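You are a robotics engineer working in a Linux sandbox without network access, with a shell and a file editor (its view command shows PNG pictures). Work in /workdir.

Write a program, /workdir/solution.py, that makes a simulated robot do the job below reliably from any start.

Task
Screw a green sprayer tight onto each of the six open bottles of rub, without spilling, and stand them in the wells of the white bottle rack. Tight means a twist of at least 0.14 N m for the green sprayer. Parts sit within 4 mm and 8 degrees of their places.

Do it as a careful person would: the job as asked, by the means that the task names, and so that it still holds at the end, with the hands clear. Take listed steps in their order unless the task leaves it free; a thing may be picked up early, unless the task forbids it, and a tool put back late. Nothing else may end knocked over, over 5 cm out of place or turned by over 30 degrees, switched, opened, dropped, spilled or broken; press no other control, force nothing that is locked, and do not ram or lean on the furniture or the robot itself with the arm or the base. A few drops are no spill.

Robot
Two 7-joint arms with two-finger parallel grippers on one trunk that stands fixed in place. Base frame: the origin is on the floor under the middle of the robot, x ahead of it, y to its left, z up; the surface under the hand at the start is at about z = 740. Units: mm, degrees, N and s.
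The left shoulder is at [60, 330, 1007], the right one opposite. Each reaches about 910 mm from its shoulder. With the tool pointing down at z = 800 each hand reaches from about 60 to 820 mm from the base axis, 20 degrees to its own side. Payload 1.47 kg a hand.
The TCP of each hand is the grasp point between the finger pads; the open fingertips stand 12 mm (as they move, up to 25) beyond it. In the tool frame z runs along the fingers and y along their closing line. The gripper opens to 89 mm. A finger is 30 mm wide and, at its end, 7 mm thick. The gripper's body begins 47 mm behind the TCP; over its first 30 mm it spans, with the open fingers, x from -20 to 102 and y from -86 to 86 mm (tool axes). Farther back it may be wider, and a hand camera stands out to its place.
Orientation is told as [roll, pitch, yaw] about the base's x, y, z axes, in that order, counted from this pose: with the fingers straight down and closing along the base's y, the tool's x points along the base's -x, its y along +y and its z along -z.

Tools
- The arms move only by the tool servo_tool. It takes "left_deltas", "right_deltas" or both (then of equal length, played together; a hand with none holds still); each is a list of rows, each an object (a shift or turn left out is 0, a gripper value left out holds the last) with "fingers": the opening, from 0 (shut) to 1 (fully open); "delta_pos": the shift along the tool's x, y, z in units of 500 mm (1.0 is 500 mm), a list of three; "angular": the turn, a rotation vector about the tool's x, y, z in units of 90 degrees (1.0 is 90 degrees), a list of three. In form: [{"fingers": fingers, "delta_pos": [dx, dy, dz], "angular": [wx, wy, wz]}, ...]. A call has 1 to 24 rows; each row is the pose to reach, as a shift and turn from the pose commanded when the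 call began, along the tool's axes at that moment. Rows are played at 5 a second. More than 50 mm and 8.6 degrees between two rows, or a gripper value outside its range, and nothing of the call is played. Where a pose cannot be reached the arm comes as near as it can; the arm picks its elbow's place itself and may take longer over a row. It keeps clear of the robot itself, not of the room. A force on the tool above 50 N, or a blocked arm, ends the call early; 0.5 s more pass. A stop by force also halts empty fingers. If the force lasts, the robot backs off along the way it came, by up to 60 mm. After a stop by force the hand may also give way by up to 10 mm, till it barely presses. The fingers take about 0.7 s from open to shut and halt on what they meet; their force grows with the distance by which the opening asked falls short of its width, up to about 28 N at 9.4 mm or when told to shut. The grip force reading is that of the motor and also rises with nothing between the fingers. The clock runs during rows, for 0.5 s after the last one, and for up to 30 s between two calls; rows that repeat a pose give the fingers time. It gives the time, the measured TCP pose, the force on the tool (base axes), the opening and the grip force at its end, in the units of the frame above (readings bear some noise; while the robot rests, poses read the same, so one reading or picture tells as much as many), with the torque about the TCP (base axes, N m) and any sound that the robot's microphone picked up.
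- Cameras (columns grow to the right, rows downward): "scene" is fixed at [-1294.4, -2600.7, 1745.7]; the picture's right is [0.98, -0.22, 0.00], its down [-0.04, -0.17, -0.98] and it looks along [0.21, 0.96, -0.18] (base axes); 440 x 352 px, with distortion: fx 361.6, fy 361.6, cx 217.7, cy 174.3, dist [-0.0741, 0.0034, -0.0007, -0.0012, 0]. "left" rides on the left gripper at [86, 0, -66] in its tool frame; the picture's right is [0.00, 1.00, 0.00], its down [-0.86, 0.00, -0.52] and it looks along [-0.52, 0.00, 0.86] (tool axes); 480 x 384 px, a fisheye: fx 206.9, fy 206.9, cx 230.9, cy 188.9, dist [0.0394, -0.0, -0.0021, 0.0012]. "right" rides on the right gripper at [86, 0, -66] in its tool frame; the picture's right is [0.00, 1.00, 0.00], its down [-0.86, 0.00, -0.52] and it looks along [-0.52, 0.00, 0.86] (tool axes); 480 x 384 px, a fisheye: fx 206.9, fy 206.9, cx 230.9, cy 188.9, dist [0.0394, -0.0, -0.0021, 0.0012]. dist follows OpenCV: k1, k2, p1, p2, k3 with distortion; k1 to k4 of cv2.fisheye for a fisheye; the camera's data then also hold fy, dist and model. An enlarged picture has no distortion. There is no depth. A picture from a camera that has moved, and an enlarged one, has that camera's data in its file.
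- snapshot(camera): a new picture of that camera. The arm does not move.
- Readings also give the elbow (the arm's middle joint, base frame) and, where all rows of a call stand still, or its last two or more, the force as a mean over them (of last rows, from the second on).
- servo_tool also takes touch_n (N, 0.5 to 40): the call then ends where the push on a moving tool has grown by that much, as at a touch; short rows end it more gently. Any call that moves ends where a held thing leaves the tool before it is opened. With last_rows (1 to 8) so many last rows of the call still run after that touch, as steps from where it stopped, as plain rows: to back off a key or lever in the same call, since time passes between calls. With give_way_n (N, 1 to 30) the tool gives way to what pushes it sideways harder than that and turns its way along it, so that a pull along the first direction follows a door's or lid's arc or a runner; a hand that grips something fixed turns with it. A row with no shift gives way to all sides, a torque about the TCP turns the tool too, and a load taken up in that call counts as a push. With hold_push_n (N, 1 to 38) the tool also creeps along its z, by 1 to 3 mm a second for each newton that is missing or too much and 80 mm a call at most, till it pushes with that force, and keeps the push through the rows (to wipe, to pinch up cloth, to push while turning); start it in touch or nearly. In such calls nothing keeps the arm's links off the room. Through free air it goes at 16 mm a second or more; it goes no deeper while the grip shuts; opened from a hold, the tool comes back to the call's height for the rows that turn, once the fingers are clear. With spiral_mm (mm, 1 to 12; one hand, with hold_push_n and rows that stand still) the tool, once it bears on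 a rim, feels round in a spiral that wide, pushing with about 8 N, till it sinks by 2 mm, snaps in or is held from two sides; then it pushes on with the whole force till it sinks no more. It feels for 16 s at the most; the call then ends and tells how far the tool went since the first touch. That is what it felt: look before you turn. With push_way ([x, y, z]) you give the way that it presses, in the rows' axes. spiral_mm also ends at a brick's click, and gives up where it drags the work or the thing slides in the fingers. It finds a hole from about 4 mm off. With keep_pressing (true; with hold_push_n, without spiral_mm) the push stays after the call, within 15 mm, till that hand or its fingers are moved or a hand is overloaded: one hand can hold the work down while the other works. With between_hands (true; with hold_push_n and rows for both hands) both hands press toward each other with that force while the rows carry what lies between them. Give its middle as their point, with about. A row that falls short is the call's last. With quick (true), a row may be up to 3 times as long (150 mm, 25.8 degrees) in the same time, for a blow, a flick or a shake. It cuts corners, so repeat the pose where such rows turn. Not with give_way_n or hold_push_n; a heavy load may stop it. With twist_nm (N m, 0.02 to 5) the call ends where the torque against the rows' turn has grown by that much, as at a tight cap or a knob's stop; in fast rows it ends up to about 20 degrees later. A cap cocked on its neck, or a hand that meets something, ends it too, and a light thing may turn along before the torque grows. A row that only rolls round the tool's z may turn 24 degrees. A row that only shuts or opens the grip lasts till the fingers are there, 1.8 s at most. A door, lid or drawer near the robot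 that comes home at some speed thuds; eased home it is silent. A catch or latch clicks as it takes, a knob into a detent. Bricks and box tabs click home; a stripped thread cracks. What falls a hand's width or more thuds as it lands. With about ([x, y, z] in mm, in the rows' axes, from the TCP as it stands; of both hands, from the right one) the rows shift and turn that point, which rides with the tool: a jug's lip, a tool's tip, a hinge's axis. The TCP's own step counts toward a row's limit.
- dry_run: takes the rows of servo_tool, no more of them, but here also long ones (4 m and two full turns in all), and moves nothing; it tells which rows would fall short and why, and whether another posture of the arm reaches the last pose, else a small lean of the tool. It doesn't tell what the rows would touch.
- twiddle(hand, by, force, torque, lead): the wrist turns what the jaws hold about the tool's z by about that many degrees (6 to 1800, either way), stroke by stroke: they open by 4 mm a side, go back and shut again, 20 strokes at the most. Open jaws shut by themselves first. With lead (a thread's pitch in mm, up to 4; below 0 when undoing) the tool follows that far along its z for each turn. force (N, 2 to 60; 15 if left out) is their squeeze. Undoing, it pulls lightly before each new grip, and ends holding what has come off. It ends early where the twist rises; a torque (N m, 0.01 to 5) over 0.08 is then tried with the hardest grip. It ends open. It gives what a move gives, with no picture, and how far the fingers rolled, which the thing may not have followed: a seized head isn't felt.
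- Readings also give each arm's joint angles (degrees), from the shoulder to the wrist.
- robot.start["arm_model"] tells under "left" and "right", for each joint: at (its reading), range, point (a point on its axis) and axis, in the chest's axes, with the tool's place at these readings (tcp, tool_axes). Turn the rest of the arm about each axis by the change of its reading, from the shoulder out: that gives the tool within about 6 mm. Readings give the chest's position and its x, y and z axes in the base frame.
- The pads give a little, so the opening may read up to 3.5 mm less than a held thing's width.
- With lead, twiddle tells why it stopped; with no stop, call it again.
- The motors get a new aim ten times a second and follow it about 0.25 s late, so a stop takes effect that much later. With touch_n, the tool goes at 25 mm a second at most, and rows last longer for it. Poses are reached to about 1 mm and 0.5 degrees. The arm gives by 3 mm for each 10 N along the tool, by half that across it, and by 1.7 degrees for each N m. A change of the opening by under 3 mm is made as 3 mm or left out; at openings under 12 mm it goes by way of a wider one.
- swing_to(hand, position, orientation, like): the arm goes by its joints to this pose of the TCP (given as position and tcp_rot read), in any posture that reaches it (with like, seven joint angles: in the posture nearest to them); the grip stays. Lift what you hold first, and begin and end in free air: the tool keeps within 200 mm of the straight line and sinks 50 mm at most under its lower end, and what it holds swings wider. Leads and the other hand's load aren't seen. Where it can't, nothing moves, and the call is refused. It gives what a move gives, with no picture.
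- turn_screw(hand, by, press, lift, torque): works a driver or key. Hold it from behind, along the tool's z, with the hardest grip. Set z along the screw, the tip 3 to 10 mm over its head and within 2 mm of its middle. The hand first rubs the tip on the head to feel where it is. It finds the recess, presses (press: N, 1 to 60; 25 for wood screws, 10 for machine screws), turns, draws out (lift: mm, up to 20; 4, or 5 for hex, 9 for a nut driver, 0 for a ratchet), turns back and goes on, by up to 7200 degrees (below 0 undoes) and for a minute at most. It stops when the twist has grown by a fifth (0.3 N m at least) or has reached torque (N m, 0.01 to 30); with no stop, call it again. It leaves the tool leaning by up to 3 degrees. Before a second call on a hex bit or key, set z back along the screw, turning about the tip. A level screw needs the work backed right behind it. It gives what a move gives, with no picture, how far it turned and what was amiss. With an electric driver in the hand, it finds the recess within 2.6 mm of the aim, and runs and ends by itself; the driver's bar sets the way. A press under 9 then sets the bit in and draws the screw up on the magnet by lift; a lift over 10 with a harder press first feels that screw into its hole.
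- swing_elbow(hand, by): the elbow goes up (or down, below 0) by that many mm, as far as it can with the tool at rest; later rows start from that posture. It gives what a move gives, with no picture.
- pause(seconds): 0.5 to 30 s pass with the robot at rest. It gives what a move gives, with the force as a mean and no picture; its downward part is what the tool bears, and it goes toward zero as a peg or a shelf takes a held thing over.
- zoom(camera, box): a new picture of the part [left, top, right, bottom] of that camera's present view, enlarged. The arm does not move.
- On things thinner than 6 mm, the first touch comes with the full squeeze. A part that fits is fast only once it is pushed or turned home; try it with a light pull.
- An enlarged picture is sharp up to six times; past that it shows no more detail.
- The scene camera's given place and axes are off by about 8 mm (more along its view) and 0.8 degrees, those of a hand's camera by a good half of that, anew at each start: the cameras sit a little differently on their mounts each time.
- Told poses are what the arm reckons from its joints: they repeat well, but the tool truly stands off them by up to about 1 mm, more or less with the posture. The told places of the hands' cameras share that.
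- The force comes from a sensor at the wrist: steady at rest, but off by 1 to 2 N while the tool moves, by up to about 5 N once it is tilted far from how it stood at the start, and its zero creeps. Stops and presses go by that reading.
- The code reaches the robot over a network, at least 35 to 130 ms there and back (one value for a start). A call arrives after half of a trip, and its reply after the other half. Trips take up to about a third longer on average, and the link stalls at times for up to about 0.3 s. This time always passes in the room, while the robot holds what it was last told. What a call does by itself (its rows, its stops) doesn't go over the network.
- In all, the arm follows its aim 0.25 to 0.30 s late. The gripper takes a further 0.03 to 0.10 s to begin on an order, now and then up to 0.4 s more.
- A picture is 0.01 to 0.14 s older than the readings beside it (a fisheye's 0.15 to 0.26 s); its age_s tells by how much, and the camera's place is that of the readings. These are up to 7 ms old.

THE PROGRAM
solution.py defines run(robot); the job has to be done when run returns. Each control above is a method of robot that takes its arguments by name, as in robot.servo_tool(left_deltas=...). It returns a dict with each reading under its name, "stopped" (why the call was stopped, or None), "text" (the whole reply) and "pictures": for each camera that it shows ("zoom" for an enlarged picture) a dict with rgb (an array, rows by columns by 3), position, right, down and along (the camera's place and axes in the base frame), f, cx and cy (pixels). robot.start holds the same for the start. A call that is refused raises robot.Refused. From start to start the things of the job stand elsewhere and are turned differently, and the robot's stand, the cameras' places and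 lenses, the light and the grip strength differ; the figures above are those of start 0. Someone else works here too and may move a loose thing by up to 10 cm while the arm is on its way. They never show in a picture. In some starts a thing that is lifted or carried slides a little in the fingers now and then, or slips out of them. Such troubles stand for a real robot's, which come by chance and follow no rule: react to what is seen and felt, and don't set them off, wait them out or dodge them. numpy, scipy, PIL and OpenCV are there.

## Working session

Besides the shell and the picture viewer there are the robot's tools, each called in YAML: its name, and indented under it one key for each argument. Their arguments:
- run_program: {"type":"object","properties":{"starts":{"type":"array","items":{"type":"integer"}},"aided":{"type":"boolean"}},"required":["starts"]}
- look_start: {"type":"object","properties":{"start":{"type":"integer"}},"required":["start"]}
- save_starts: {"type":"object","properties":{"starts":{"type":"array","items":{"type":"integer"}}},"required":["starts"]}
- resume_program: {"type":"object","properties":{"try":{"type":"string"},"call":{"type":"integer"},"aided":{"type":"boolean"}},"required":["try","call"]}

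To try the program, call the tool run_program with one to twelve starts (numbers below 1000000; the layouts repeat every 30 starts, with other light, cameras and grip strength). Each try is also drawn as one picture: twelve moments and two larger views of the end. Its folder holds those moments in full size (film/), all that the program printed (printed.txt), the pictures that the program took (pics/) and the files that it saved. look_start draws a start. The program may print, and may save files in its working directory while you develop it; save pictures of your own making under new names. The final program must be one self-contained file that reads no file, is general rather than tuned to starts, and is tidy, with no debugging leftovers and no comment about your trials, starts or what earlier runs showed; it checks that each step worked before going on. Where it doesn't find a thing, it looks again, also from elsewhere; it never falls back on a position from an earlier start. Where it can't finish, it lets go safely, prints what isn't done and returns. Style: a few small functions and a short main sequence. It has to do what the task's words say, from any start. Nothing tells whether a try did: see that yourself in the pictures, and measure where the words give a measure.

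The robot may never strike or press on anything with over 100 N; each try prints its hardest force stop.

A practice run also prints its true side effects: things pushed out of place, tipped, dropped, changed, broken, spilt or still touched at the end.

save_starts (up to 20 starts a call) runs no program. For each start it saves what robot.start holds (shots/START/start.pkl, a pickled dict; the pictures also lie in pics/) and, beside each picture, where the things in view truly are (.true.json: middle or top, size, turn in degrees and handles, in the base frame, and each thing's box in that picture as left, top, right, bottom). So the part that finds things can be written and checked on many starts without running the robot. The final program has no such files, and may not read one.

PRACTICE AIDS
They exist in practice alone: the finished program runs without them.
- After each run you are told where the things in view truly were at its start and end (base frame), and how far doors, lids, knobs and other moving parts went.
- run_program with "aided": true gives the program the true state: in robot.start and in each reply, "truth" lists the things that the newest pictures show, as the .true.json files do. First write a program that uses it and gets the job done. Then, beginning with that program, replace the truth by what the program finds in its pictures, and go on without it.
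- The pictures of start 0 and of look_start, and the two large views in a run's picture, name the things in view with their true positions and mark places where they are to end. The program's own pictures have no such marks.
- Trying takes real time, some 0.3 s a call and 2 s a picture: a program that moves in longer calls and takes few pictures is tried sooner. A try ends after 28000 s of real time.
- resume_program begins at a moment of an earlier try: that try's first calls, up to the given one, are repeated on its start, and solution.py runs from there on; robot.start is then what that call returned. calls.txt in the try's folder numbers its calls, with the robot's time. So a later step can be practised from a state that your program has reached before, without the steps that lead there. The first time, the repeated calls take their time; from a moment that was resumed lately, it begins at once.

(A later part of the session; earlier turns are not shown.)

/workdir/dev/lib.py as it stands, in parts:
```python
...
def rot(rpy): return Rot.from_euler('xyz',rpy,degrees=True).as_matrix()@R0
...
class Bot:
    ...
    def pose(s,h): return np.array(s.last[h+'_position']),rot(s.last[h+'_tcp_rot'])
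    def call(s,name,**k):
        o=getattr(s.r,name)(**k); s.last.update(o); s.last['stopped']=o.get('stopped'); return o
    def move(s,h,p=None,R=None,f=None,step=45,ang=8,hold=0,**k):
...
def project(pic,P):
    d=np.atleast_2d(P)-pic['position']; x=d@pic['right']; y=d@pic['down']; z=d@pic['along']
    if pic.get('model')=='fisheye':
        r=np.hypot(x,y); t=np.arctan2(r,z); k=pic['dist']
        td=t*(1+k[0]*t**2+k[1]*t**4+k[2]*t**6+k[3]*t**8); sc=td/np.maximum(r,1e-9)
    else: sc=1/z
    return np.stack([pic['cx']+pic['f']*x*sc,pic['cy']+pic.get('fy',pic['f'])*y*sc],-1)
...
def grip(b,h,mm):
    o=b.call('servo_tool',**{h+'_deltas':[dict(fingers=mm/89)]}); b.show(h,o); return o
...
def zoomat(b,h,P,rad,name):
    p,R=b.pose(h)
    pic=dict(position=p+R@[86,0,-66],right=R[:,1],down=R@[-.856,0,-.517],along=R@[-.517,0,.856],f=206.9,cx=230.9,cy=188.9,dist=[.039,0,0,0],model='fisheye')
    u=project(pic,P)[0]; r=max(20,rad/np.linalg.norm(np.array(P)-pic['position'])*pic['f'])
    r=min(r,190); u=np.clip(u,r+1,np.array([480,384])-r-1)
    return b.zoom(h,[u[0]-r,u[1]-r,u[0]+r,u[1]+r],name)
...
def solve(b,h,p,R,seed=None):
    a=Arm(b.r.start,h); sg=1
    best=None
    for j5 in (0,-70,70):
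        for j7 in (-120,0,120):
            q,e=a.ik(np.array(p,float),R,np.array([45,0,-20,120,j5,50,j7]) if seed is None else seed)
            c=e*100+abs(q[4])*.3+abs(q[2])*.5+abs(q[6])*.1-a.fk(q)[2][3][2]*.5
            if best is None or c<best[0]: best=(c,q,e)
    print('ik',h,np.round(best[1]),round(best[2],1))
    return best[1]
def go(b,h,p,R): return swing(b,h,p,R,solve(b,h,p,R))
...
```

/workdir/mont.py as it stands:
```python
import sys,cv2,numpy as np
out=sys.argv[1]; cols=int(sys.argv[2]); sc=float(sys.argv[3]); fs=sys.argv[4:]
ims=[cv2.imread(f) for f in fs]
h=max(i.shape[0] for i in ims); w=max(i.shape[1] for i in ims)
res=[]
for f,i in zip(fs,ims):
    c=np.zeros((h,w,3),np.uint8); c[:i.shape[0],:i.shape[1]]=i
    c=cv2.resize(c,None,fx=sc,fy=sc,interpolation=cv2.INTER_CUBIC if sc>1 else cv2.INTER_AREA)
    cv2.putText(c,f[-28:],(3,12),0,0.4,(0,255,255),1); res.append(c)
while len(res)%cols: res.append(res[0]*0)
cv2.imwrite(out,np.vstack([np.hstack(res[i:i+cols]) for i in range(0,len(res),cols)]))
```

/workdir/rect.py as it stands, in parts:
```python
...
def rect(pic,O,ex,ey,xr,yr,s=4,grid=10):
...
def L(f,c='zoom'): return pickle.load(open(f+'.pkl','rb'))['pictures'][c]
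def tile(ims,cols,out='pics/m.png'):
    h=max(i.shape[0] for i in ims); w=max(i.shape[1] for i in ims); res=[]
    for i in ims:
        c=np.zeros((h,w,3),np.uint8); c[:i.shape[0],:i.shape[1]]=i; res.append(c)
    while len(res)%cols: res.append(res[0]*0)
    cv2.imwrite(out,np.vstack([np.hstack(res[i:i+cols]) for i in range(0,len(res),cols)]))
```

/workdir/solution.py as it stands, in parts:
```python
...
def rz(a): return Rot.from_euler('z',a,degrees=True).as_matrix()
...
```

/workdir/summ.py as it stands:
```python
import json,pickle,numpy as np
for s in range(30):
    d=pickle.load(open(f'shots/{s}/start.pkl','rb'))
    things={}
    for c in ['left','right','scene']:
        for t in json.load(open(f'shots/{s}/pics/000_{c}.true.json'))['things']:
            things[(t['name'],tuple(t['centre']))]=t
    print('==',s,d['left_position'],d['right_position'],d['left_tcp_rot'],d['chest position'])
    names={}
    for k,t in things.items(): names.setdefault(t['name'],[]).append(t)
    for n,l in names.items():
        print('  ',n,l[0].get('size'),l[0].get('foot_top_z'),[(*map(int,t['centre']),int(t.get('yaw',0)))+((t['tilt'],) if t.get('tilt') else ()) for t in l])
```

```bash
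cd /workdir/runs/012_start3; cut -c1-150 printed.txt | head -60; python3 ../../mont.py ../../pics/m.png 4 0.85 q?_zoom.png
```

```text
t 67.7 right [442.4, -108.4, 929.7] [-0.1, -0.3, -20.0] F [-0.1, -0.2, -0.3] M [0.04, -0.01, 0.0] op 20.3 28.4 stop  err [ 0.4  0.3 -0.6] []
t 68.9 right [400.2, -0.6, 985.7] [0.0, 0.0, 0.0] F [0.1, -0.7, -0.2] M [0.09, 0.01, 0.01] op 20.3 28.4 stop  err [ 0.2 -0.6  0.7] []
    open bottle of rub [401.0, 0.0, 947.0] 47.0 1
    green sprayer [401.0, 0.0, 961.0] -39.0 1
t 70.1 left [430.0, 114.4, 996.9] [-179.7, -83.0, 89.7] F [-0.5, -0.7, -0.5] M [-0.08, 0.0, 0.08] op 49.9 0.1 stop   []
t 71.1 left [400.5, 90.0, 934.8] [176.1, -89.8, 94.0] F [-0.4, -0.4, -0.1] M [0.01, -0.02, 0.08] op 49.9 0.0 stop  err [ 0.5  0.  -0.2] []
t 73.1 left [401.6, 7.7, 935.0] [12.3, -89.9, -102.5] F [0.0, -0.4, -0.6] M [-0.08, -0.01, 0.01] op 49.9 0.1 stop  err [-0.4 -0.3  0. ] []
t 74.6 left [401.2, 7.6, 934.8] [0.0, -89.8, -90.2] F [0.0, -0.3, -0.2] M [-0.02, -0.01, 0.11] op 28.5 27.6 stop   []
    open bottle of rub [401.0, 0.0, 947.0] 47.0 1
    green sprayer [401.0, 0.0, 961.0] -39.0 1
t 76.0 right [399.6, -0.3, 985.8] [0.0, 0.1, -7.9] F [-0.2, -0.3, -0.2] M [0.03, 0.02, 0.1] op 20.3 28.3 stop   []
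      left M [0.03, -0.03, -0.03] [-0.2, -0.4, 0.1] []
t 76.9 right [399.6, -0.2, 985.7] [-0.1, 0.2, -16.0] F [0.2, -0.2, -0.1] M [0.04, 0.04, 0.12] op 20.3 28.3 stop   []
      left M [-0.01, -0.04, -0.07] [-0.4, -0.7, -0.2] []
    open bottle of rub [401.0, 0.0, 947.0] 46.0 1
    green sprayer [401.0, 0.0, 961.0] -55.0 1
t 77.8 right [399.4, 0.2, 985.5] [-0.1, 0.2, -23.7] F [-1.6, -0.3, 0.3] M [0.06, -0.01, 0.35] op 20.0 28.2 stop   []
      left M [-0.03, 0.05, -0.29] [1.1, -0.8, -0.3] []
t 78.7 right [399.2, 0.4, 985.5] [-0.1, 0.3, -31.5] F [-1.9, 1.4, -0.4] M [0.05, 0.02, 0.42] op 20.0 28.0 stop   []
      left M [0.08, 0.06, -0.35] [1.6, -2.2, 0.1] []
    open bottle of rub [401.0, 0.0, 947.0] 44.0 1
    green sprayer [401.0, 0.0, 961.0] -62.0 1
t 79.7 right [399.4, 0.4, 985.5] [0.1, 0.2, -39.8] F [-1.5, 2.0, -0.5] M [0.06, 0.1, 0.41] op 20.3 28.2 stop   []
      left M [0.12, -0.03, -0.36] [1.3, -2.9, 0.3] []
t 80.5 right [399.5, 0.2, 985.2] [0.1, 0.4, -47.6] F [-1.1, 2.2, -0.6] M [0.1, 0.06, 0.35] op 20.0 28.5 stop   []
      left M [0.09, 0.0, -0.3] [1.0, -3.3, 0.4] []
    open bottle of rub [401.0, -1.0, 947.0] 42.0 1
    green sprayer [401.0, -1.0, 961.0] -65.0 1
t 81.5 right [399.7, 0.5, 985.2] [-0.1, 0.3, -55.6] F [-1.1, 2.7, -1.1] M [0.11, 0.0, 0.42] op 20.0 27.7 stop   []
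      left M [0.06, 0.01, -0.32] [0.4, -3.4, 0.6] []
t 82.3 right [400.5, 0.2, 985.0] [-0.1, 0.0, -63.7] F [1.0, 1.9, -1.3] M [0.11, -0.06, 0.35] op 20.3 27.4 stop   []
      left M [-0.03, -0.02, -0.28] [-1.4, -2.3, 1.2] []
    open bottle of rub [401.0, 0.0, 947.0] 42.0 0
    green sprayer [401.0, 0.0, 961.0] -65.0 0
t 83.3 right [400.7, -0.3, 984.8] [0.1, 0.0, -71.8] F [1.8, 0.1, -1.8] M [0.04, -0.06, 0.3] op 20.0 27.8 stop   []
      left M [-0.04, -0.05, -0.29] [-1.9, -0.7, 1.1] []
t 84.2 right [400.2, 0.1, 985.3] [0.2, -0.1, -79.8] F [1.3, 0.8, -2.6] M [0.11, -0.02, 0.42] op 20.0 27.7 stop   []
      left M [0.02, -0.09, -0.41] [-1.6, -2.1, 2.2] []
    open bottle of rub [401.0, 0.0, 947.0] 41.0 0
    green sprayer [401.0, 0.0, 962.0] -65.0 1
t 85.2 right [400.5, -0.3, 985.2] [0.2, -0.1, -87.8] F [2.2, 0.3, -3.1] M [0.04, -0.03, 0.4] op 20.3 28.4 stop   []
      left M [0.0, -0.1, -0.37] [-2.6, -1.2, 2.8] []
t 86.1 right [400.5, -0.2, 984.8] [-0.1, -0.1, -95.8] F [1.2, -0.3, -2.3] M [0.06, -0.04, 0.35] op 20.0 27.3 stop   []
      left M [-0.02, -0.07, -0.32] [-1.6, -0.6, 2.0] []
    open bottle of rub [401.0, 1.0, 947.0] 42.0 0
    green sprayer [401.0, 1.0, 961.0] -65.0 0
t 87.0 right [400.1, 0.3, 984.8] [0.0, -0.1, -103.7] F [1.9, 0.8, -2.2] M [0.06, 0.01, 0.48] op 20.0 27.5 stop   []
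      left M [-0.01, -0.09, -0.45] [-1.9, -1.7, 1.8] []
t 87.9 right [400.5, -0.2, 984.9] [0.1, -0.1, -111.7] F [1.2, 0.1, -2.9] M [0.04, -0.03, 0.37] op 20.3 28.3 stop   []
      left M [0.0, -0.06, -0.32] [-1.5, -0.7, 2.5] []
    open bottle of rub [401.0, 1.0, 947.0] 42.0 0
    green sprayer [401.0, 1.0, 962.0] -65.0 0
t 89.1 right [400.0, -0.2, 985.1] [0.1, -0.2, -119.9] F [1.1, -0.4, -3.1] M [0.04, -0.04, 0.35] op 20.0 28.0 stop   []
      left M [-0.02, -0.08, -0.34] [-1.5, -0.1, 2.8] []
t 89.9 right [400.0, -0.1, 985.1] [0.1, -0.1, -127.5] F [1.2, -0.1, -3.0] M [0.09, -0.02, 0.41] op 20.0 27.3 stop   []
      left M [-0.01, -0.08, -0.36] [-1.6, -1.0, 2.8] []
    open bottle of rub [400.0, 0.0, 947.0] 41.0 0
    green sprayer [400.0, 0.0, 962.0] -65.0 0
t 90.9 right [399.7, -0.2, 985.1] [0.1, -0.2, -135.9] F [1.1, -0.5, -3.2] M [0.04, 0.06, 0.34] op 20.3 27.3 stop   []
      left M [-0.05, -0.07, -0.28] [-1.2, -0.4, 2.7] []
```

View /workdir/pics/m.png

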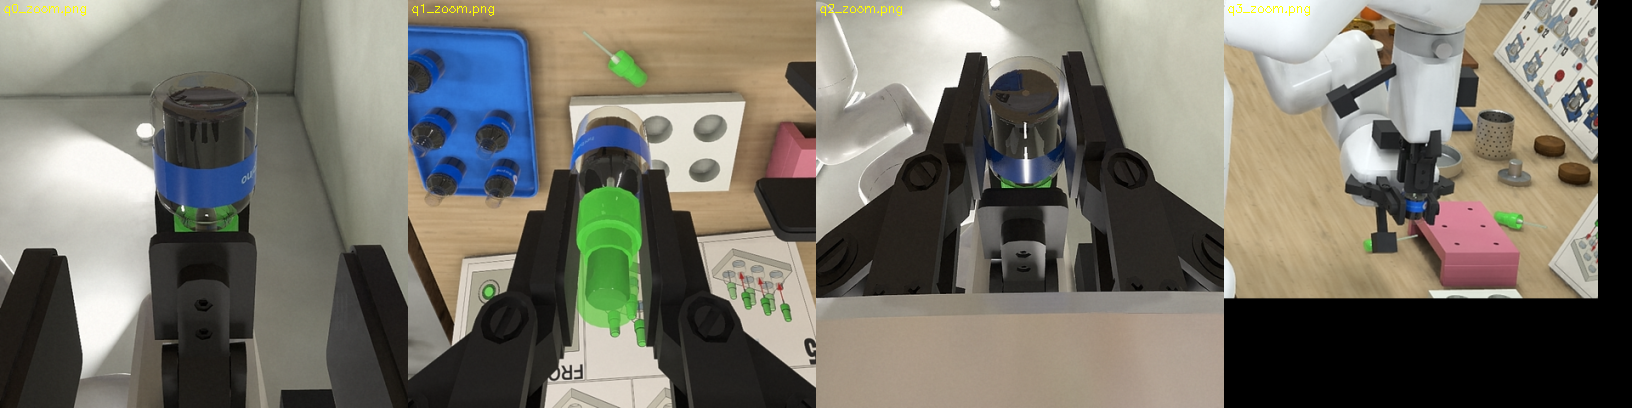

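```bash
cd /workdir
cat > t1.py <<'E'
exec(open('rect.py').read())
import json
np.set_printoptions(precision=2,suppress=True,linewidth=200)
def things(s):
    T={}
    for c in ['left','right','scene']:
        for t in json.load(open(f'shots/{s}/pics/000_{c}.true.json'))['things']: T[(t['name'],tuple(t['centre']))]=t
    return list(T.values())
rows={}
for s in range(30):
    st=pickle.load(open(f'shots/{s}/start.pkl','rb')); T=things(s)
    for c in('left','right'):
        pic=st['pictures'][c]; im=pic['rgb'].astype(float)
        def col(P):
            u=project(pic,P)[0].round().astype(int)
            if not(20<u[0]<460 and 5<u[1]<220): return None
            return np.median(im[u[1]-1:u[1]+2,u[0]-1:u[0]+2].reshape(-1,3),0)
        g=np.array([[x,y,740] for x in range(330,600,10) for y in range(-150,450,10)]); u=project(pic,g).round().astype(int); ok=(u[:,0]>40)&(u[:,0]<440)&(u[:,1]>10)&(u[:,1]<220); u=u[ok]
        w=np.median(im[u[:,1],u[:,0]],0); rows.setdefault('wood',[]).append((w,w))
        for t in T:
            P=np.array(t['centre']); n=t['name'].split()[0]
            if n=='white': P[2]=761
            elif n=='pink': P[2]=788
            elif n=='small': P[2]=744; a=np.radians(t['yaw']); P[:2]+=30*np.array([-np.sin(a),np.cos(a)])
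            elif n!='open': continue
            k=col(P)
            if k is not None: rows.setdefault(n,[]).append((k,w))
        m=(im[...,1]>1.3*im[...,0])&(im[...,1]>1.5*im[...,2])&(im[...,1]>80); m[230:]=0; m=cv2.erode(m.astype(np.uint8),np.ones((3,3)))>0
        if m.sum()>10: rows.setdefault('green',[]).append((np.median(im[m],0),w))
for n,l in rows.items():
    k=np.array([a for a,b in l]); w=np.array([b for a,b in l]); r=k/w
    print(n,len(k),'rgb',np.percentile(k,[5,50,95],axis=0).round().tolist(),'rel',np.percentile(r,[5,50,95],axis=0).round(2).tolist())
    print('   r/g,b/g',np.percentile(k[:,[0,2]]/k[:,1:2],[0,5,50,95,100],axis=0).T.round(2).tolist())
E
python3 t1.py
```

```text
wood 60 rgb [[153.0, 134.0, 105.0], [180.0, 156.0, 121.0], [210.0, 183.0, 142.0]] rel [[1.0, 1.0, 1.0], [1.0, 1.0, 1.0], [1.0, 1.0, 1.0]]
   r/g,b/g [[1.07, 1.1, 1.16, 1.25, 1.25], [0.72, 0.73, 0.77, 0.83, 0.85]]
white 56 rgb [[183.0, 178.0, 160.0], [232.0, 233.0, 220.0], [255.0, 255.0, 251.0]] rel [[1.1, 1.29, 1.54], [1.27, 1.48, 1.79], [1.35, 1.59, 1.94]]
   r/g,b/g [[0.92, 0.95, 1.0, 1.04, 1.06], [0.89, 0.89, 0.93, 0.99, 1.0]]
open 337 rgb [[27.0, 39.0, 36.0], [58.0, 60.0, 63.0], [97.0, 95.0, 102.0]] rel [[0.16, 0.27, 0.32], [0.32, 0.38, 0.51], [0.51, 0.59, 0.82]]
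   r/g,b/g [[0.35, 0.73, 0.98, 1.08, 1.14], [0.64, 0.87, 0.99, 1.53, 2.23]]
pink 44 rgb [[179.0, 104.0, 114.0], [214.0, 127.0, 141.0], [243.0, 142.0, 159.0]] rel [[1.1, 0.77, 1.06], [1.19, 0.82, 1.18], [1.26, 0.89, 1.26]]
   r/g,b/g [[1.56, 1.59, 1.69, 1.76, 1.82], [1.04, 1.06, 1.11, 1.18, 1.22]]
small 60 rgb [[48.0, 64.0, 75.0], [62.0, 111.0, 193.0], [90.0, 135.0, 221.0]] rel [[0.27, 0.37, 0.55], [0.32, 0.72, 1.62], [0.49, 0.9, 1.76]]
   r/g,b/g [[0.44, 0.47, 0.56, 0.95, 1.05], [0.94, 1.12, 1.7, 1.86, 1.89]]
green 60 rgb [[86.0, 181.0, 68.0], [99.0, 200.0, 78.0], [116.0, 230.0, 95.0]] rel [[0.52, 1.21, 0.61], [0.55, 1.28, 0.64], [0.59, 1.39, 0.68]]
   r/g,b/g [[0.46, 0.47, 0.5, 0.53, 0.55], [0.35, 0.37, 0.39, 0.42, 0.44]]
```

```bash
cd /workdir; cat > dev/e5.py <<'E'
Z=np.array([0,0,1.])
def run(robot):
    b=Bot(robot); T=robot.start['truth']
    get=lambda n:[np.array(t['centre']) for t in T if t['name'].startswith(n)]
    rack=get('white')[0]; sh={'left':np.array([60,330.]),'right':np.array([60,-330.])}
    out=[]
    def snap(h,tag,P=None,rad=0):
        if P is None: o=b.call('snapshot',camera=h); pic=o['pictures'][h]
        else:
            b.save=lambda *a:None
            o=zoomat(b,h,P,rad,''); pic=o['pictures']['zoom']
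        out.append((h,tag,pic,b.pose(h),b.last[h+'_opening']))
    b.show=lambda *a:None
    park={'left':[330,380,1030],'right':[330,-380,1030]}
    for h in park: go(b,h,park[h],rot([0,0,0 if h=='right' else 20]))
    for h in ('left','right'):
        for x,y in ((400,300),(520,300),(520,60),(400,60)) if h=='left' else ((400,-250),(520,-250),(520,-60),(400,-60)):
            b.move(h,[x,y,1000],rot([0,0,0])); snap(h,'survey')
        d=rack[:2]-sh[h]; c=np.r_[sh[h]+d*min(1,600/np.linalg.norm(d)),920]
        sg=1 if h=='left' else -1
        for yaw in (0,90,180,270):
            go(b,h,c,rot([0,0,sg*yaw])); snap(h,'cal'); snap(h,'calz',rack,110)
        for r,p_ in ((25,0),(-25,0),(0,-25)):
            go(b,h,c+Z*10,rot([r,p_,sg*90 if p_ else sg*180])); snap(h,'cal'); snap(h,'calz',rack,110)
        go(b,h,c+Z*30,rot([0,0,0]))
        if h=='left':
            for s in get('green'):
                d=s[:2]-sh[h]; yaw=0 if np.linalg.norm(s[:2]+[86,0]-sh[h])<660 and s[0]<600 else 180
                R=rot([0,0,yaw]); p=s+Z*110-R@[86,0,0]
                if np.linalg.norm(p[:2]-sh[h])>680: continue
                b.move(h,b.pose(h)[0]*[1,1,0]+Z*950)
                go(b,h,[p[0],p[1],950],R); b.move(h,p,R); snap(h,'spr'); snap(h,'sprz',s,65)
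            b.move(h,b.pose(h)[0]*[1,1,0]+Z*950)
        else:
            for s in get('open')[:2]:
                R=rot([0,0,0]); p=s+Z*130-R@[86,0,0]
                b.move(h,p,R); snap(h,'botz',s,30)
            snap(h,'bot')
            for i in range(3):
                b.move(h,p+[20*i,-10*i,-10],R); e=[b.pose(h)[0]]
                for k in range(3): b.move(h,p+[20*i,-10*i,-10],R); e.append(b.pose(h)[0])
                print('settle',np.round(np.array(e)-(p+[20*i,-10*i,-10]),1).tolist())
            b.move(h,b.pose(h)[0]*[1,1,0]+Z*950)
        grip(b,h,20); snap(h,'fing',b.pose(h)[0]-Z*15,50); grip(b,h,89)
        go(b,h,park[h],rot([0,0,0]))
    pickle.dump((T,out),open('data.pkl','wb'))
E
sed -i "s/^    print('ik',h/    0 and print('ik',h/" dev/lib.py; cat dev/lib.py dev/e5.py > solution.py
```

```text
(no output)
```

run_program:
  starts: [0,2,4,23]
  aided: true

```text
start 0: the program ran to its end; ended at 133 s after 119 calls; force stops 0; side effects: none; picture: runs/013_start0/film.png
truly, at the start (base frame, mm): white bottle rack middle [519.0, 9.0, 750.0], turned 179.0 degrees; open bottle of rub middle [336.0, -173.0, 771.0], turned -36.0 degrees; open bottle of rub middle [396.0, -166.0, 771.0], turned 11.0 degrees; open bottle of rub middle [455.0, -159.0, 771.0], turned 58.0 degrees; open bottle of rub middle [329.0, -116.0, 771.0], turned 105.0 degrees; open bottle of rub middle [389.0, -109.0, 771.0], turned 152.0 degrees; open bottle of rub middle [448.0, -102.0, 771.0], turned -161.0 degrees; green sprayer middle [361.0, 208.0, 752.0], turned -143.0 degrees; green sprayer middle [415.0, 66.0, 752.0], turned 146.0 degrees; green sprayer middle [366.0, 241.0, 752.0], turned -146.0 degrees; green sprayer middle [574.0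, 218.0, 752.0], turned 92.0 degrees; green sprayer middle [332.0, 156.0, 752.0], turned -133.0 degrees; green sprayer middle [437.0, 168.0, 752.0], turned -62.0 degrees; pink sprayer holder middle [490.0, 255.0, 764.0], turned -99.0 degrees; small blue tray middle [392.0, -138.0, 747.0], turned -83.0 degrees; capping leaflet middle [748.0, 34.0, 873.0], turned -100.0 degrees
truly, at the end (base frame, mm): white bottle rack middle [519.0, 9.0, 750.0], turned 179.0 degrees; open bottle of rub middle [336.0, -173.0, 771.0], turned -36.0 degrees; open bottle of rub middle [396.0, -166.0, 771.0], turned 11.0 degrees; open bottle of rub middle [455.0, -159.0, 771.0], turned 58.0 degrees; open bottle of rub middle [329.0, -116.0, 771.0], turned 105.0 degrees; open bottle of rub middle [389.0, -109.0, 771.0], turned 152.0 degrees; open bottle of rub middle [448.0, -102.0, 771.0], turned -161.0 degrees; green sprayer middle [361.0, 208.0, 752.0], turned -143.0 degrees; green sprayer middle [415.0, 66.0, 752.0], turned 146.0 degrees; green sprayer middle [366.0, 241.0, 752.0], turned -146.0 degrees; green sprayer middle [574.0, 218.0, 752.0], turned 92.0 degrees; green sprayer middle [332.0, 156.0, 752.0], turned -133.0 degrees; green sprayer middle [437.0, 168.0, 752.0], turned -62.0 degrees; pink sprayer holder middle [490.0, 255.0, 764.0], turned -99.0 degrees; small blue tray middle [392.0, -138.0, 747.0], turned -83.0 degrees; drip pan middle [539.0, 535.0, 750.0], turned -90.0 degrees
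settle [[-0.3, 0.4, 0.5], [-0.2, 0.1, -0.5], [-0.4, -0.2, 0.0], [0.4, -0.5, 0.0]]
settle [[-0.1, 0.1, -0.1], [-0.3, 0.2, 0.0], [0.6, -0.3, 0.2], [-0.5, 0.1, 0.3]]
settle [[0.3, 0.2, 0.1], [0.2, 0.0, -0.4], [0.2, 0.0, -0.4], [-0.8, -0.2, 0.9]]

start 2: the program ran to its end; ended at 139 s after 119 calls; force stops 0; side effects: none; picture: runs/013_start2/film.png
truly, at the start (base frame, mm): white bottle rack middle [515.0, -28.0, 750.0], turned 17.0 degrees; open bottle of rub middle [466.0, -296.0, 771.0], turned -38.0 degrees; open bottle of rub middle [526.0, -291.0, 771.0], turned 9.0 degrees; open bottle of rub middle [585.0, -286.0, 771.0], turned 56.0 degrees; open bottle of rub middle [461.0, -238.0, 771.0], turned 103.0 degrees; open bottle of rub middle [521.0, -233.0, 771.0], turned 150.0 degrees; open bottle of rub middle [581.0, -228.0, 771.0], turned -163.0 degrees; green sprayer middle [563.0, 161.0, 752.0], turned -91.0 degrees; green sprayer middle [671.0, 272.0, 752.0], turned 130.0 degrees; green sprayer middle [532.0, 250.0, 752.0], turned -126.0 degrees; green sprayer middle [688.0, 25.0, 752.0], turned -65.0 degrees; green sprayer middle [493.0, 105.0, 752.0], turned -152.0 degrees; green sprayer middle [595.0, -176.0, 752.0], turned 86.0 degrees; pink sprayer holder middle [651.0, 151.0, 764.0], turned -94.0 degrees; small blue tray middle [523.0, -262.0, 747.0], turned -85.0 degrees
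truly, at the end (base frame, mm): white bottle rack middle [515.0, -28.0, 750.0], turned 17.0 degrees; open bottle of rub middle [466.0, -296.0, 771.0], turned -38.0 degrees; open bottle of rub middle [526.0, -291.0, 771.0], turned 9.0 degrees; open bottle of rub middle [585.0, -286.0, 771.0], turned 56.0 degrees; open bottle of rub middle [461.0, -238.0, 771.0], turned 103.0 degrees; open bottle of rub middle [521.0, -233.0, 771.0], turned 150.0 degrees; open bottle of rub middle [581.0, -228.0, 771.0], turned -163.0 degrees; green sprayer middle [563.0, 161.0, 752.0], turned -91.0 degrees; green sprayer middle [532.0, 250.0, 752.0], turned -126.0 degrees; green sprayer middle [688.0, 25.0, 752.0], turned -65.0 degrees; green sprayer middle [493.0, 105.0, 752.0], turned -152.0 degrees; green sprayer middle [595.0, -176.0, 752.0], turned 86.0 degrees; small blue tray middle [523.0, -262.0, 747.0], turned -85.0 degrees
settle [[-1.0, 0.6, 0.1], [0.4, 0.3, 0.5], [-0.2, -0.6, 0.1], [0.2, 0.4, 0.2]]
settle [[-0.5, 0.5, -0.5], [0.8, -0.4, 0.5], [0.1, -0.3, -0.6], [-0.1, 0.0, 0.6]]
settle [[-0.4, -0.5, -0.2], [-0.1, 0.9, -0.1], [-0.3, -0.2, -0.3], [0.7, -0.6, -0.1]]

start 4: the program ran to its end; ended at 144 s after 119 calls; force stops 0; side effects: none; picture: runs/013_start4/film.png
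truly, at the start (base frame, mm): white bottle rack middle [517.0, 54.0, 750.0], turned -93.0 degrees; open bottle of rub middle [453.0, -173.0, 771.0], turned -42.0 degrees; open bottle of rub middle [513.0, -172.0, 771.0], turned 5.0 degrees; open bottle of rub middle [573.0, -171.0, 771.0], turned 52.0 degrees; open bottle of rub middle [452.0, -115.0, 771.0], turned 99.0 degrees; open bottle of rub middle [512.0, -114.0, 771.0], turned 146.0 degrees; open bottle of rub middle [572.0, -113.0, 771.0], turned -167.0 degrees; green sprayer middle [413.0, 230.0, 752.0], turned -23.0 degrees; green sprayer middle [384.0, 102.0, 752.0], turned 71.0 degrees; green sprayer middle [587.0, 63.0, 758.0], turned 6.0 degrees; green sprayer middle [457.0, 268.0, 752.0], turned 90.0 degrees; green sprayer middle [418.0, 267.0, 752.0], turned 145.0 degrees; green sprayer middle [377.0, 25.0, 752.0], turned 167.0 degrees; pink sprayer holder middle [555.0, 245.0, 764.0], turned -90.0 degrees; small blue tray middle [512.0, -143.0, 747.0], turned -89.0 degrees; capping leaflet middle [786.0, 31.0, 873.0], turned -87.0 degrees
truly, at the end (base frame, mm): white bottle rack middle [517.0, 54.0, 750.0], turned -93.0 degrees; open bottle of rub middle [453.0, -173.0, 771.0], turned -42.0 degrees; open bottle of rub middle [513.0, -172.0, 771.0], turned 5.0 degrees; open bottle of rub middle [573.0, -171.0, 771.0], turned 52.0 degrees; open bottle of rub middle [452.0, -115.0, 771.0], turned 99.0 degrees; open bottle of rub middle [512.0, -114.0, 771.0], turned 146.0 degrees; open bottle of rub middle [572.0, -113.0, 771.0], turned -167.0 degrees; green sprayer middle [413.0, 230.0, 752.0], turned -23.0 degrees; green sprayer middle [384.0, 102.0, 752.0], turned 71.0 degrees; green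 sprayer middle [587.0, 63.0, 758.0], turned 6.0 degrees; green sprayer middle [457.0, 268.0, 752.0], turned 90.0 degrees; green sprayer middle [418.0, 267.0, 752.0], turned 145.0 degrees; green sprayer middle [377.0, 25.0, 752.0], turned 167.0 degrees; pink sprayer holder middle [555.0, 245.0, 764.0], turned -90.0 degrees; small blue tray middle [512.0, -143.0, 747.0], turned -89.0 degrees; drip pan middle [589.0, 535.0, 750.0], turned -90.0 degrees
settle [[0.1, 0.1, 0.2], [0.0, 0.2, 0.3], [0.0, 0.4, -0.4], [-0.2, 0.0, -0.2]]
settle [[-0.5, 0.2, -0.2], [0.3, -0.2, -0.2], [0.5, 0.1, 1.1], [-0.6, -0.1, -0.2]]
settle [[0.5, -0.2, -0.7], [-0.4, -0.2, 0.5], [0.3, 0.5, 0.0], [0.6, -0.3, 0.0]]

start 23: the program ran to its end; ended at 141 s after 114 calls; force stops 0; side effects: none; picture: runs/013_start23/film.png
truly, at the start (base frame, mm): white bottle rack middle [633.0, 113.0, 750.0], turned -7.0 degrees; open bottle of rub middle [449.0, -108.0, 771.0], turned -54.0 degrees; open bottle of rub middle [508.0, -120.0, 771.0], turned -7.0 degrees; open bottle of rub middle [567.0, -131.0, 771.0], turned 40.0 degrees; open bottle of rub middle [460.0, -51.0, 771.0], turned 87.0 degrees; open bottle of rub middle [519.0, -63.0, 771.0], turned 134.0 degrees; open bottle of rub middle [578.0, -74.0, 771.0], turned -179.0 degrees; green sprayer middle [521.0, 299.0, 752.0], turned -4.0 degrees; green sprayer middle [732.0, -22.0, 752.0], turned -73.0 degrees; green sprayer middle [637.0, 18.0, 752.0], turned -12.0 degrees; green sprayer middle [552.0, 250.0, 752.0], turned 22.0 degrees; green sprayer middle [476.0, 53.0, 752.0], turned 6.0 degrees; green sprayer middle [576.0, 399.0, 752.0], turned -116.0 degrees; small blue tray middle [513.0, -91.0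, 747.0], turned -101.0 degrees
truly, at the end (base frame, mm): white bottle rack middle [633.0, 113.0, 750.0], turned -7.0 degrees; open bottle of rub middle [449.0, -108.0, 771.0], turned -54.0 degrees; open bottle of rub middle [508.0, -120.0, 771.0], turned -7.0 degrees; open bottle of rub middle [567.0, -131.0, 771.0], turned 40.0 degrees; open bottle of rub middle [460.0, -51.0, 771.0], turned 87.0 degrees; open bottle of rub middle [519.0, -63.0, 771.0], turned 134.0 degrees; open bottle of rub middle [578.0, -74.0, 771.0], turned -179.0 degrees; green sprayer middle [521.0, 299.0, 752.0], turned -4.0 degrees; green sprayer middle [732.0, -22.0, 752.0], turned -73.0 degrees; green sprayer middle [637.0, 18.0, 752.0], turned -12.0 degrees; green sprayer middle [552.0, 250.0, 752.0], turned 22.0 degrees; green sprayer middle [476.0, 53.0, 752.0], turned 6.0 degrees; green sprayer middle [576.0, 399.0, 752.0], turned -116.0 degrees; pink sprayer holder middle [655.0, 295.0, 764.0], turned -90.0 degrees; small blue tray middle [513.0, -91.0, 747.0], turned -101.0 degrees
settle [[-0.1, -0.1, 0.7], [-0.6, 0.1, -1.3], [0.5, -0.1, -0.2], [0.0, 0.2, 0.5]]
settle [[-0.1, 1.0, -0.1], [0.3, -0.8, -0.1], [-0.2, -0.1, -0.3], [-0.2, -0.2, -0.3]]
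settle [[-0.2, 0.3, 0.5], [0.2, -0.2, 0.7], [0.3, -0.1, -0.4], [0.3, -0.2, -0.2]]
```

```bash
ls /workdir/runs
```

```text
003_start0
004_start0
005_start0
006_start0
007_start0
008_start3
009_start3
010_start3
011_start3
012_start3
013_start0
013_start2
013_start23
013_start4
```

```bash
cd /workdir; cat > t1.py <<'E'
exec(open('rect.py').read())
ims=[]
def bgr(p): return np.ascontiguousarray(p['rgb'][...,::-1])
for s in (0,2,4):
    T,out=pickle.load(open(f'runs/013_start{s}/data.pkl','rb'))
    ims+=[cv2.resize(bgr(o[2]),(300,300),interpolation=cv2.INTER_AREA) for o in out if o[1]=='sprz']
T,out=pickle.load(open(f'runs/013_start4/data.pkl','rb'))
ims=ims[:18]
while len(ims)%6: ims.append(ims[0]*0)
ims+=[cv2.resize(bgr(o[2]),(300,300),interpolation=cv2.INTER_AREA) for o in out if o[1]=='botz']
ims+=[cv2.resize(bgr(o[2]),(300,300),interpolation=cv2.INTER_AREA) for o in out if o[1]=='calz'][::4]
tile(ims,6)
E
python3 t1.py
```

```text
(no output)
```

View /workdir/pics/m.png

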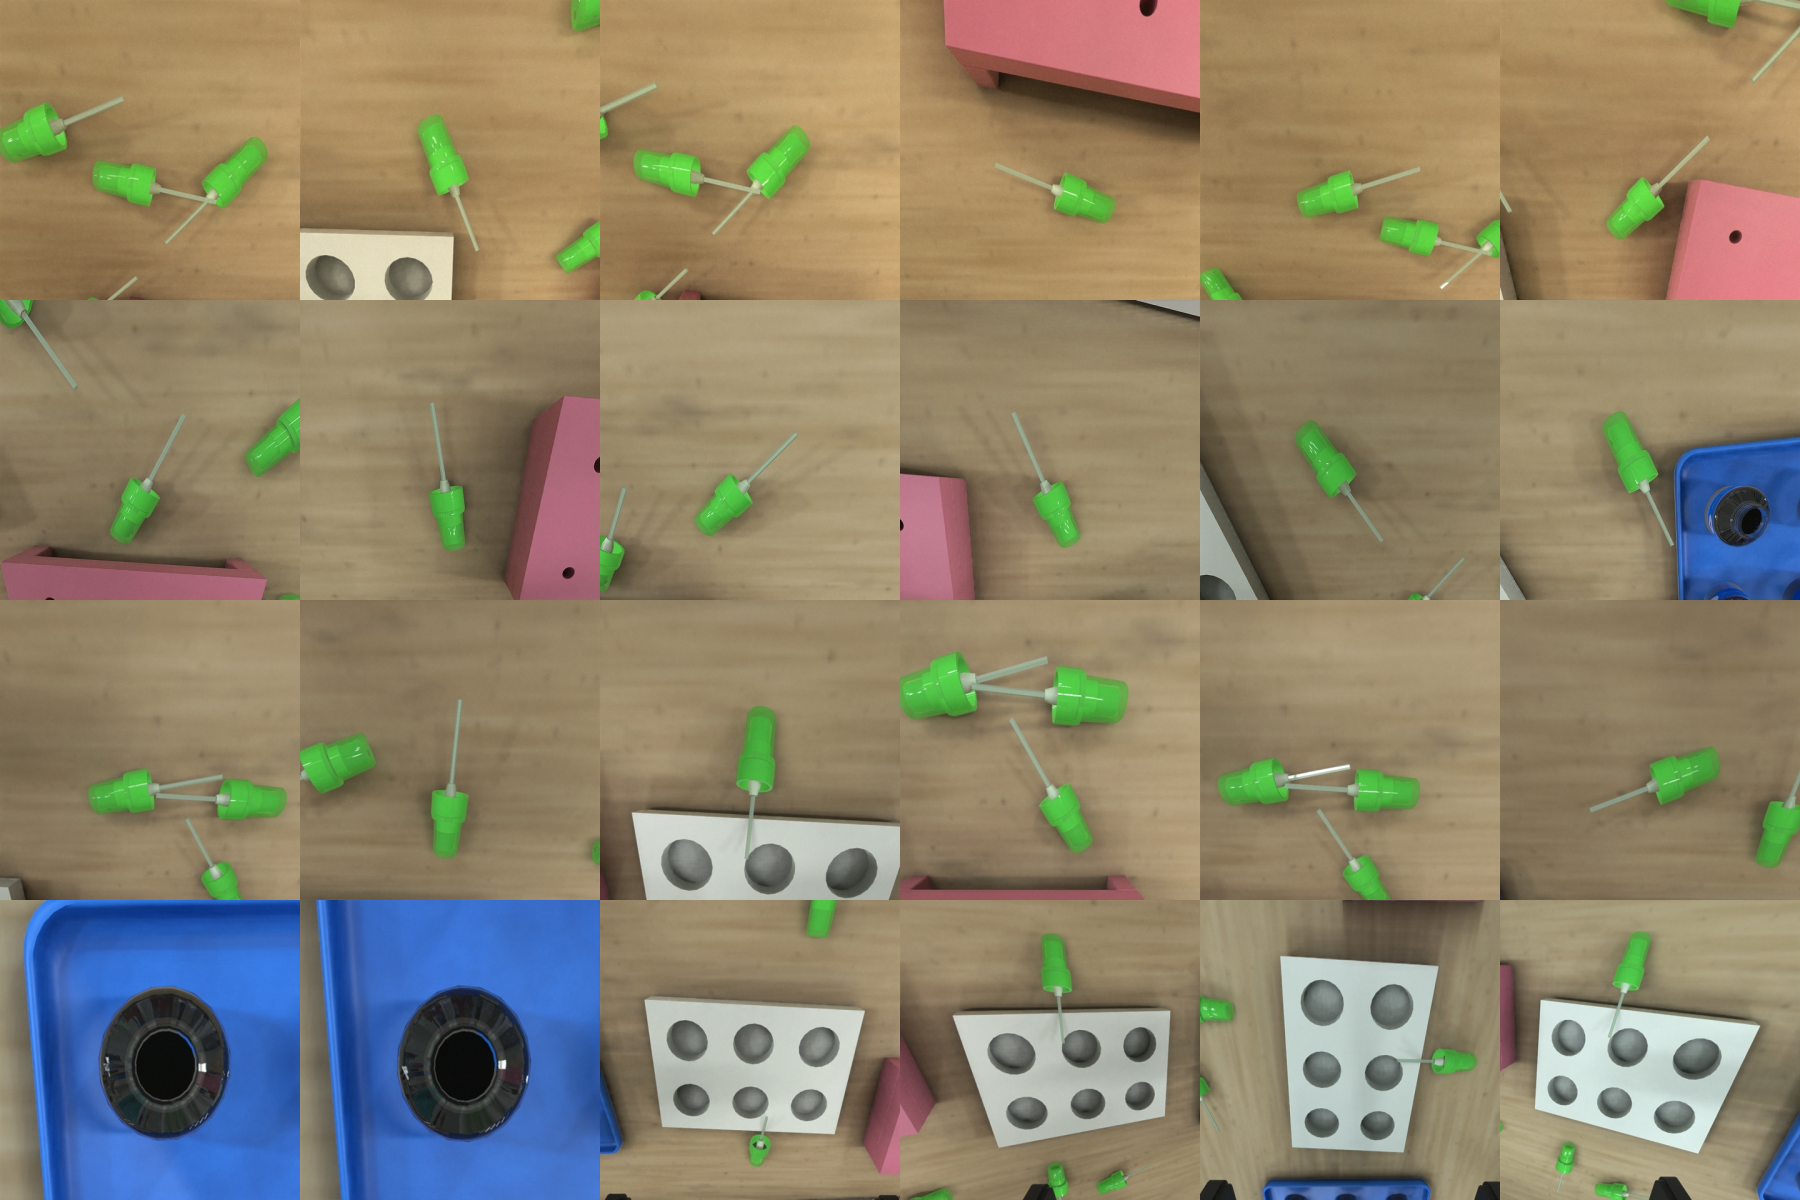

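```bash
cd /workdir
cat > t1.py <<'E'
exec(open('rect.py').read())
from scipy.optimize import least_squares
from scipy.ndimage import map_coordinates, gaussian_filter1d
np.set_printoptions(precision=2,suppress=True,linewidth=200)
def sample(pic,P):
    u=project(pic,P.reshape(-1,3)); im=pic['rgb'].astype(np.float32).min(2)
    return map_coordinates(im,[u[:,1],u[:,0]],order=1,cval=np.nan).reshape(P.shape[:-1])
def circle(pic,c,r=16.5):
    a=np.linspace(0,2*np.pi,64,endpoint=False); n=np.stack([np.cos(a),np.sin(a),0*a],1); c=np.array(c,float)
    for w in (9,4,2):
        t=np.linspace(-w,w,41); s=sample(pic,c+n[:,None]*(r+t)[None,:,None])
        if np.isnan(s).any(): return None
        g=gaussian_filter1d(s,1.5,axis=1,order=1); k=g[:,1:-1].argmax(1)+1; i=np.arange(64)
        y0,y1,y2=g[i,k-1],g[i,k],g[i,k+1]; e=t[k]+(t[1]-t[0])*np.clip(.5*(y0-y2)/(y0-2*y1+y2-1e-9),-1,1)
        A=np.c_[n[:,:2],np.ones(64)]; f=least_squares(lambda x:A@x-e,np.zeros(3),loss='cauchy',f_scale=w/10); c[:2]+=f.x[:2]; r+=f.x[2]
    return c,r,np.median(abs(f.fun))
for tag in('cal','calz'):
 for s in (0,2,4,23):
  T,out=pickle.load(open(f'runs/013_start{s}/data.pkl','rb'))
  rk=[t for t in T if t['name'].startswith('white')][0]
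  G=np.array([[i,j,0] for i in(-1,0,1) for j in(-.5,.5)])
  for h in('left','right'):
    obs=[];rs=[]
    for vi,o in enumerate([o for o in out if o[0]==h and o[1]==tag]):
        pic=o[2]; Rc=np.stack([pic['right'],pic['down'],pic['along']],1)
        for g in G:
            r=circle(pic,np.r_[rk['centre'][:2],761]+rz(rk['yaw'])@(g*52))
            if r and r[2]<.25 and abs(r[1]-16.5)<1.5:
                d=Rc.T@(r[0]-pic['position']); obs.append((pic['position'],Rc,d/np.linalg.norm(d),g,vi)); rs.append(r[1])
    C,Rc,D,g,vi=[np.array(x) for x in zip(*obs)]
    def res(x,m):
        W=np.r_[rk['centre'][:2],761]+x[6:9]+(g*[x[10],x[11],0])@rz(rk['yaw']+x[9]).T
        v=np.einsum('nij,ni->nj',Rc,W-C)-x[:3]; v=v@Rot.from_rotvec(x[3:6],degrees=True).as_matrix()
        return np.r_[np.cross(v,D)[m].ravel(),(x[10:]-52)*K]
    for K,m in((0,vi>=0),(100,vi>=0),(100,vi<4)):
        f=least_squares(res,np.r_[np.zeros(10),52,52],loss='soft_l1',f_scale=.3,args=(m,))
        if tag=='calz' or K and m.all(): print(tag,s,h,m.sum(),f.x,'rms',np.std(f.fun).round(2),'r',np.median(rs).round(2))
E
python3 t1.py
```

```text
cal 0 left 28 [-1.84  4.06 -8.59  0.08  0.06 -0.23  0.49  0.55 -0.55 -0.31 52.   52.  ] rms 0.16 r 15.09
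cal 0 right 38 [ 1.32 -4.45  3.47 -0.33 -0.3  -0.26 -0.17 -0.55 -1.36 -0.46 52.   52.  ] rms 0.23 r 16.01
cal 2 left 40 [ 1.02  4.57 -7.19  0.01  0.56  0.46 -0.85 -0.16 -0.48  0.27 52.   52.  ] rms 0.19 r 15.2
cal 2 right 42 [-1.17 -0.48 -4.98  0.01  0.48 -0.6   0.82 -0.86 -0.18  0.25 52.   52.  ] rms 0.19 r 15.52
cal 4 left 41 [-0.85 -5.84  1.19 -0.92 -0.02 -0.07  0.61  1.22  0.49  0.3  52.   52.  ] rms 0.1 r 15.87
cal 4 right 42 [-0.78  0.34  2.93  0.09 -0.06 -0.42 -1.06  0.32 -2.    0.29 52.   52.  ] rms 0.16 r 15.78
cal 23 left 40 [-2.61 -1.92  6.54 -0.1   1.36  0.94 -0.27 -0.76  1.07  0.16 52.   52.  ] rms 0.39 r 16.25
cal 23 right 32 [-5.85 -1.21 -5.04 -0.75  0.29 -0.35  1.53 -0.83 -1.51  0.4  52.   52.  ] rms 0.16 r 15.42
calz 0 left 42 [-1.49  4.38 -4.76  0.01 -0.13 -0.2   0.38  0.53  4.98 -0.44 50.32 50.31] rms 0.13 r 15.32
calz 0 left 42 [-1.62  3.38 -8.2   0.06 -0.12 -0.19  0.4   0.52 -0.44 -0.44 52.   52.  ] rms 0.14 r 15.32
calz 0 left 24 [  19.61   90.36 -148.76    0.02   -7.4    11.83    0.21    0.61  165.04  -14.49   52.     52.  ] rms 0.15 r 15.32
calz 0 right 42 [ 1.88 -2.59  5.68  0.   -0.52 -0.31 -0.48 -0.34  2.01 -0.47 50.96 50.98] rms 0.09 r 16.23
calz 0 right 42 [ 1.96 -3.37  3.79  0.03 -0.53 -0.31 -0.46 -0.35 -1.33 -0.47 52.   52.  ] rms 0.09 r 16.23
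calz 0 right 24 [ 16.02  12.24 -19.87  -0.03  -5.41   8.2   -0.56  -0.29  27.26 -10.26  52.    52.  ] rms 0.04 r 16.23
calz 2 left 42 [ 2.49  3.53 -8.86  0.01  0.13  0.35 -0.89 -0.19 -2.69  0.21 52.81 52.83] rms 0.13 r 15.39
calz 2 left 42 [ 2.51  4.01 -7.21 -0.02  0.12  0.35 -0.91 -0.18 -0.05  0.21 52.   52.  ] rms 0.13 r 15.39
calz 2 left 24 [ -48.53  374.14 -589.35    0.18   18.88  -30.77    0.12    0.77  689.19   36.5    52.     52.  ] rms 0.13 r 15.39
calz 2 right 42 [-1.18 -1.26 -3.5  -0.01  0.35 -0.58  0.72 -1.02 -0.07  0.21 51.7  51.69] rms 0.12 r 15.73
calz 2 right 42 [-1.18 -1.47 -4.1  -0.    0.35 -0.58  0.73 -1.02 -1.04  0.21 52.   52.  ] rms 0.12 r 15.73
calz 2 right 24 [ 83.32  98.96 -59.84   0.2  -35.37  58.51   0.36  -1.39  98.27 -68.75  52.    52.  ] rms 0.07 r 15.73
calz 4 left 42 [  1.45  -9.38  -4.03  -0.75  -0.62  -0.33   0.55   1.08 -11.26   0.32  55.39  55.38] rms 0.15 r 16.14
calz 4 left 42 [ 1.59 -6.79  2.21 -0.88 -0.68 -0.34  0.5   1.09 -0.36  0.29 52.   52.  ] rms 0.16 r 16.14
calz 4 left 24 [ 46.3   49.55 -64.03  -0.62 -16.58  26.59   0.52   0.95  85.14 -31.1   52.    52.  ] rms 0.05 r 16.14
calz 4 right 42 [-2.74 -0.28  0.69  0.22  0.27 -0.45 -1.05  0.4  -4.77  0.48 53.06 53.08] rms 0.12 r 16.02
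calz 4 right 42 [-2.72  0.41  2.64  0.19  0.27 -0.46 -1.06  0.4  -1.33  0.49 52.   52.  ] rms 0.12 r 16.02
calz 4 right 24 [  83.64  -50.32  221.92    0.26  -41.53   69.16   -1.64    1.55 -215.22  -80.68   52.     52.  ] rms 0.08 r 16.02
calz 23 left 42 [ 1.37 -5.48  5.46 -0.4   0.35  0.29 -0.1  -1.   -3.48  0.3  53.15 53.16] rms 0.11 r 16.52
calz 23 left 42 [ 1.45 -4.62  7.46 -0.44  0.33  0.29 -0.39 -0.89  0.21  0.28 52.   52.  ] rms 0.11 r 16.52
calz 23 left 24 [-24.05   7.7   -5.88  -0.3    9.14 -13.99   0.38   2.93  18.04  17.05  52.    52.  ] rms 0.05 r 16.52
calz 23 right 42 [-6.06  2.17  4.   -0.72  0.35 -0.23 -6.96 -7.46 12.9   0.33 47.51 47.49] rms 0.18 r 15.54
calz 23 right 42 [-6.46 -1.08 -4.82 -0.59  0.29 -0.16  1.77 -1.05 -1.53  0.24 52.   52.  ] rms 0.19 r 15.54
calz 23 right 24 [ -3.67  54.37 -97.11  -0.58  -0.51   0.73   3.41  -3.03 105.93  -0.88  52.    52.  ] rms 0.07 r 15.54
```

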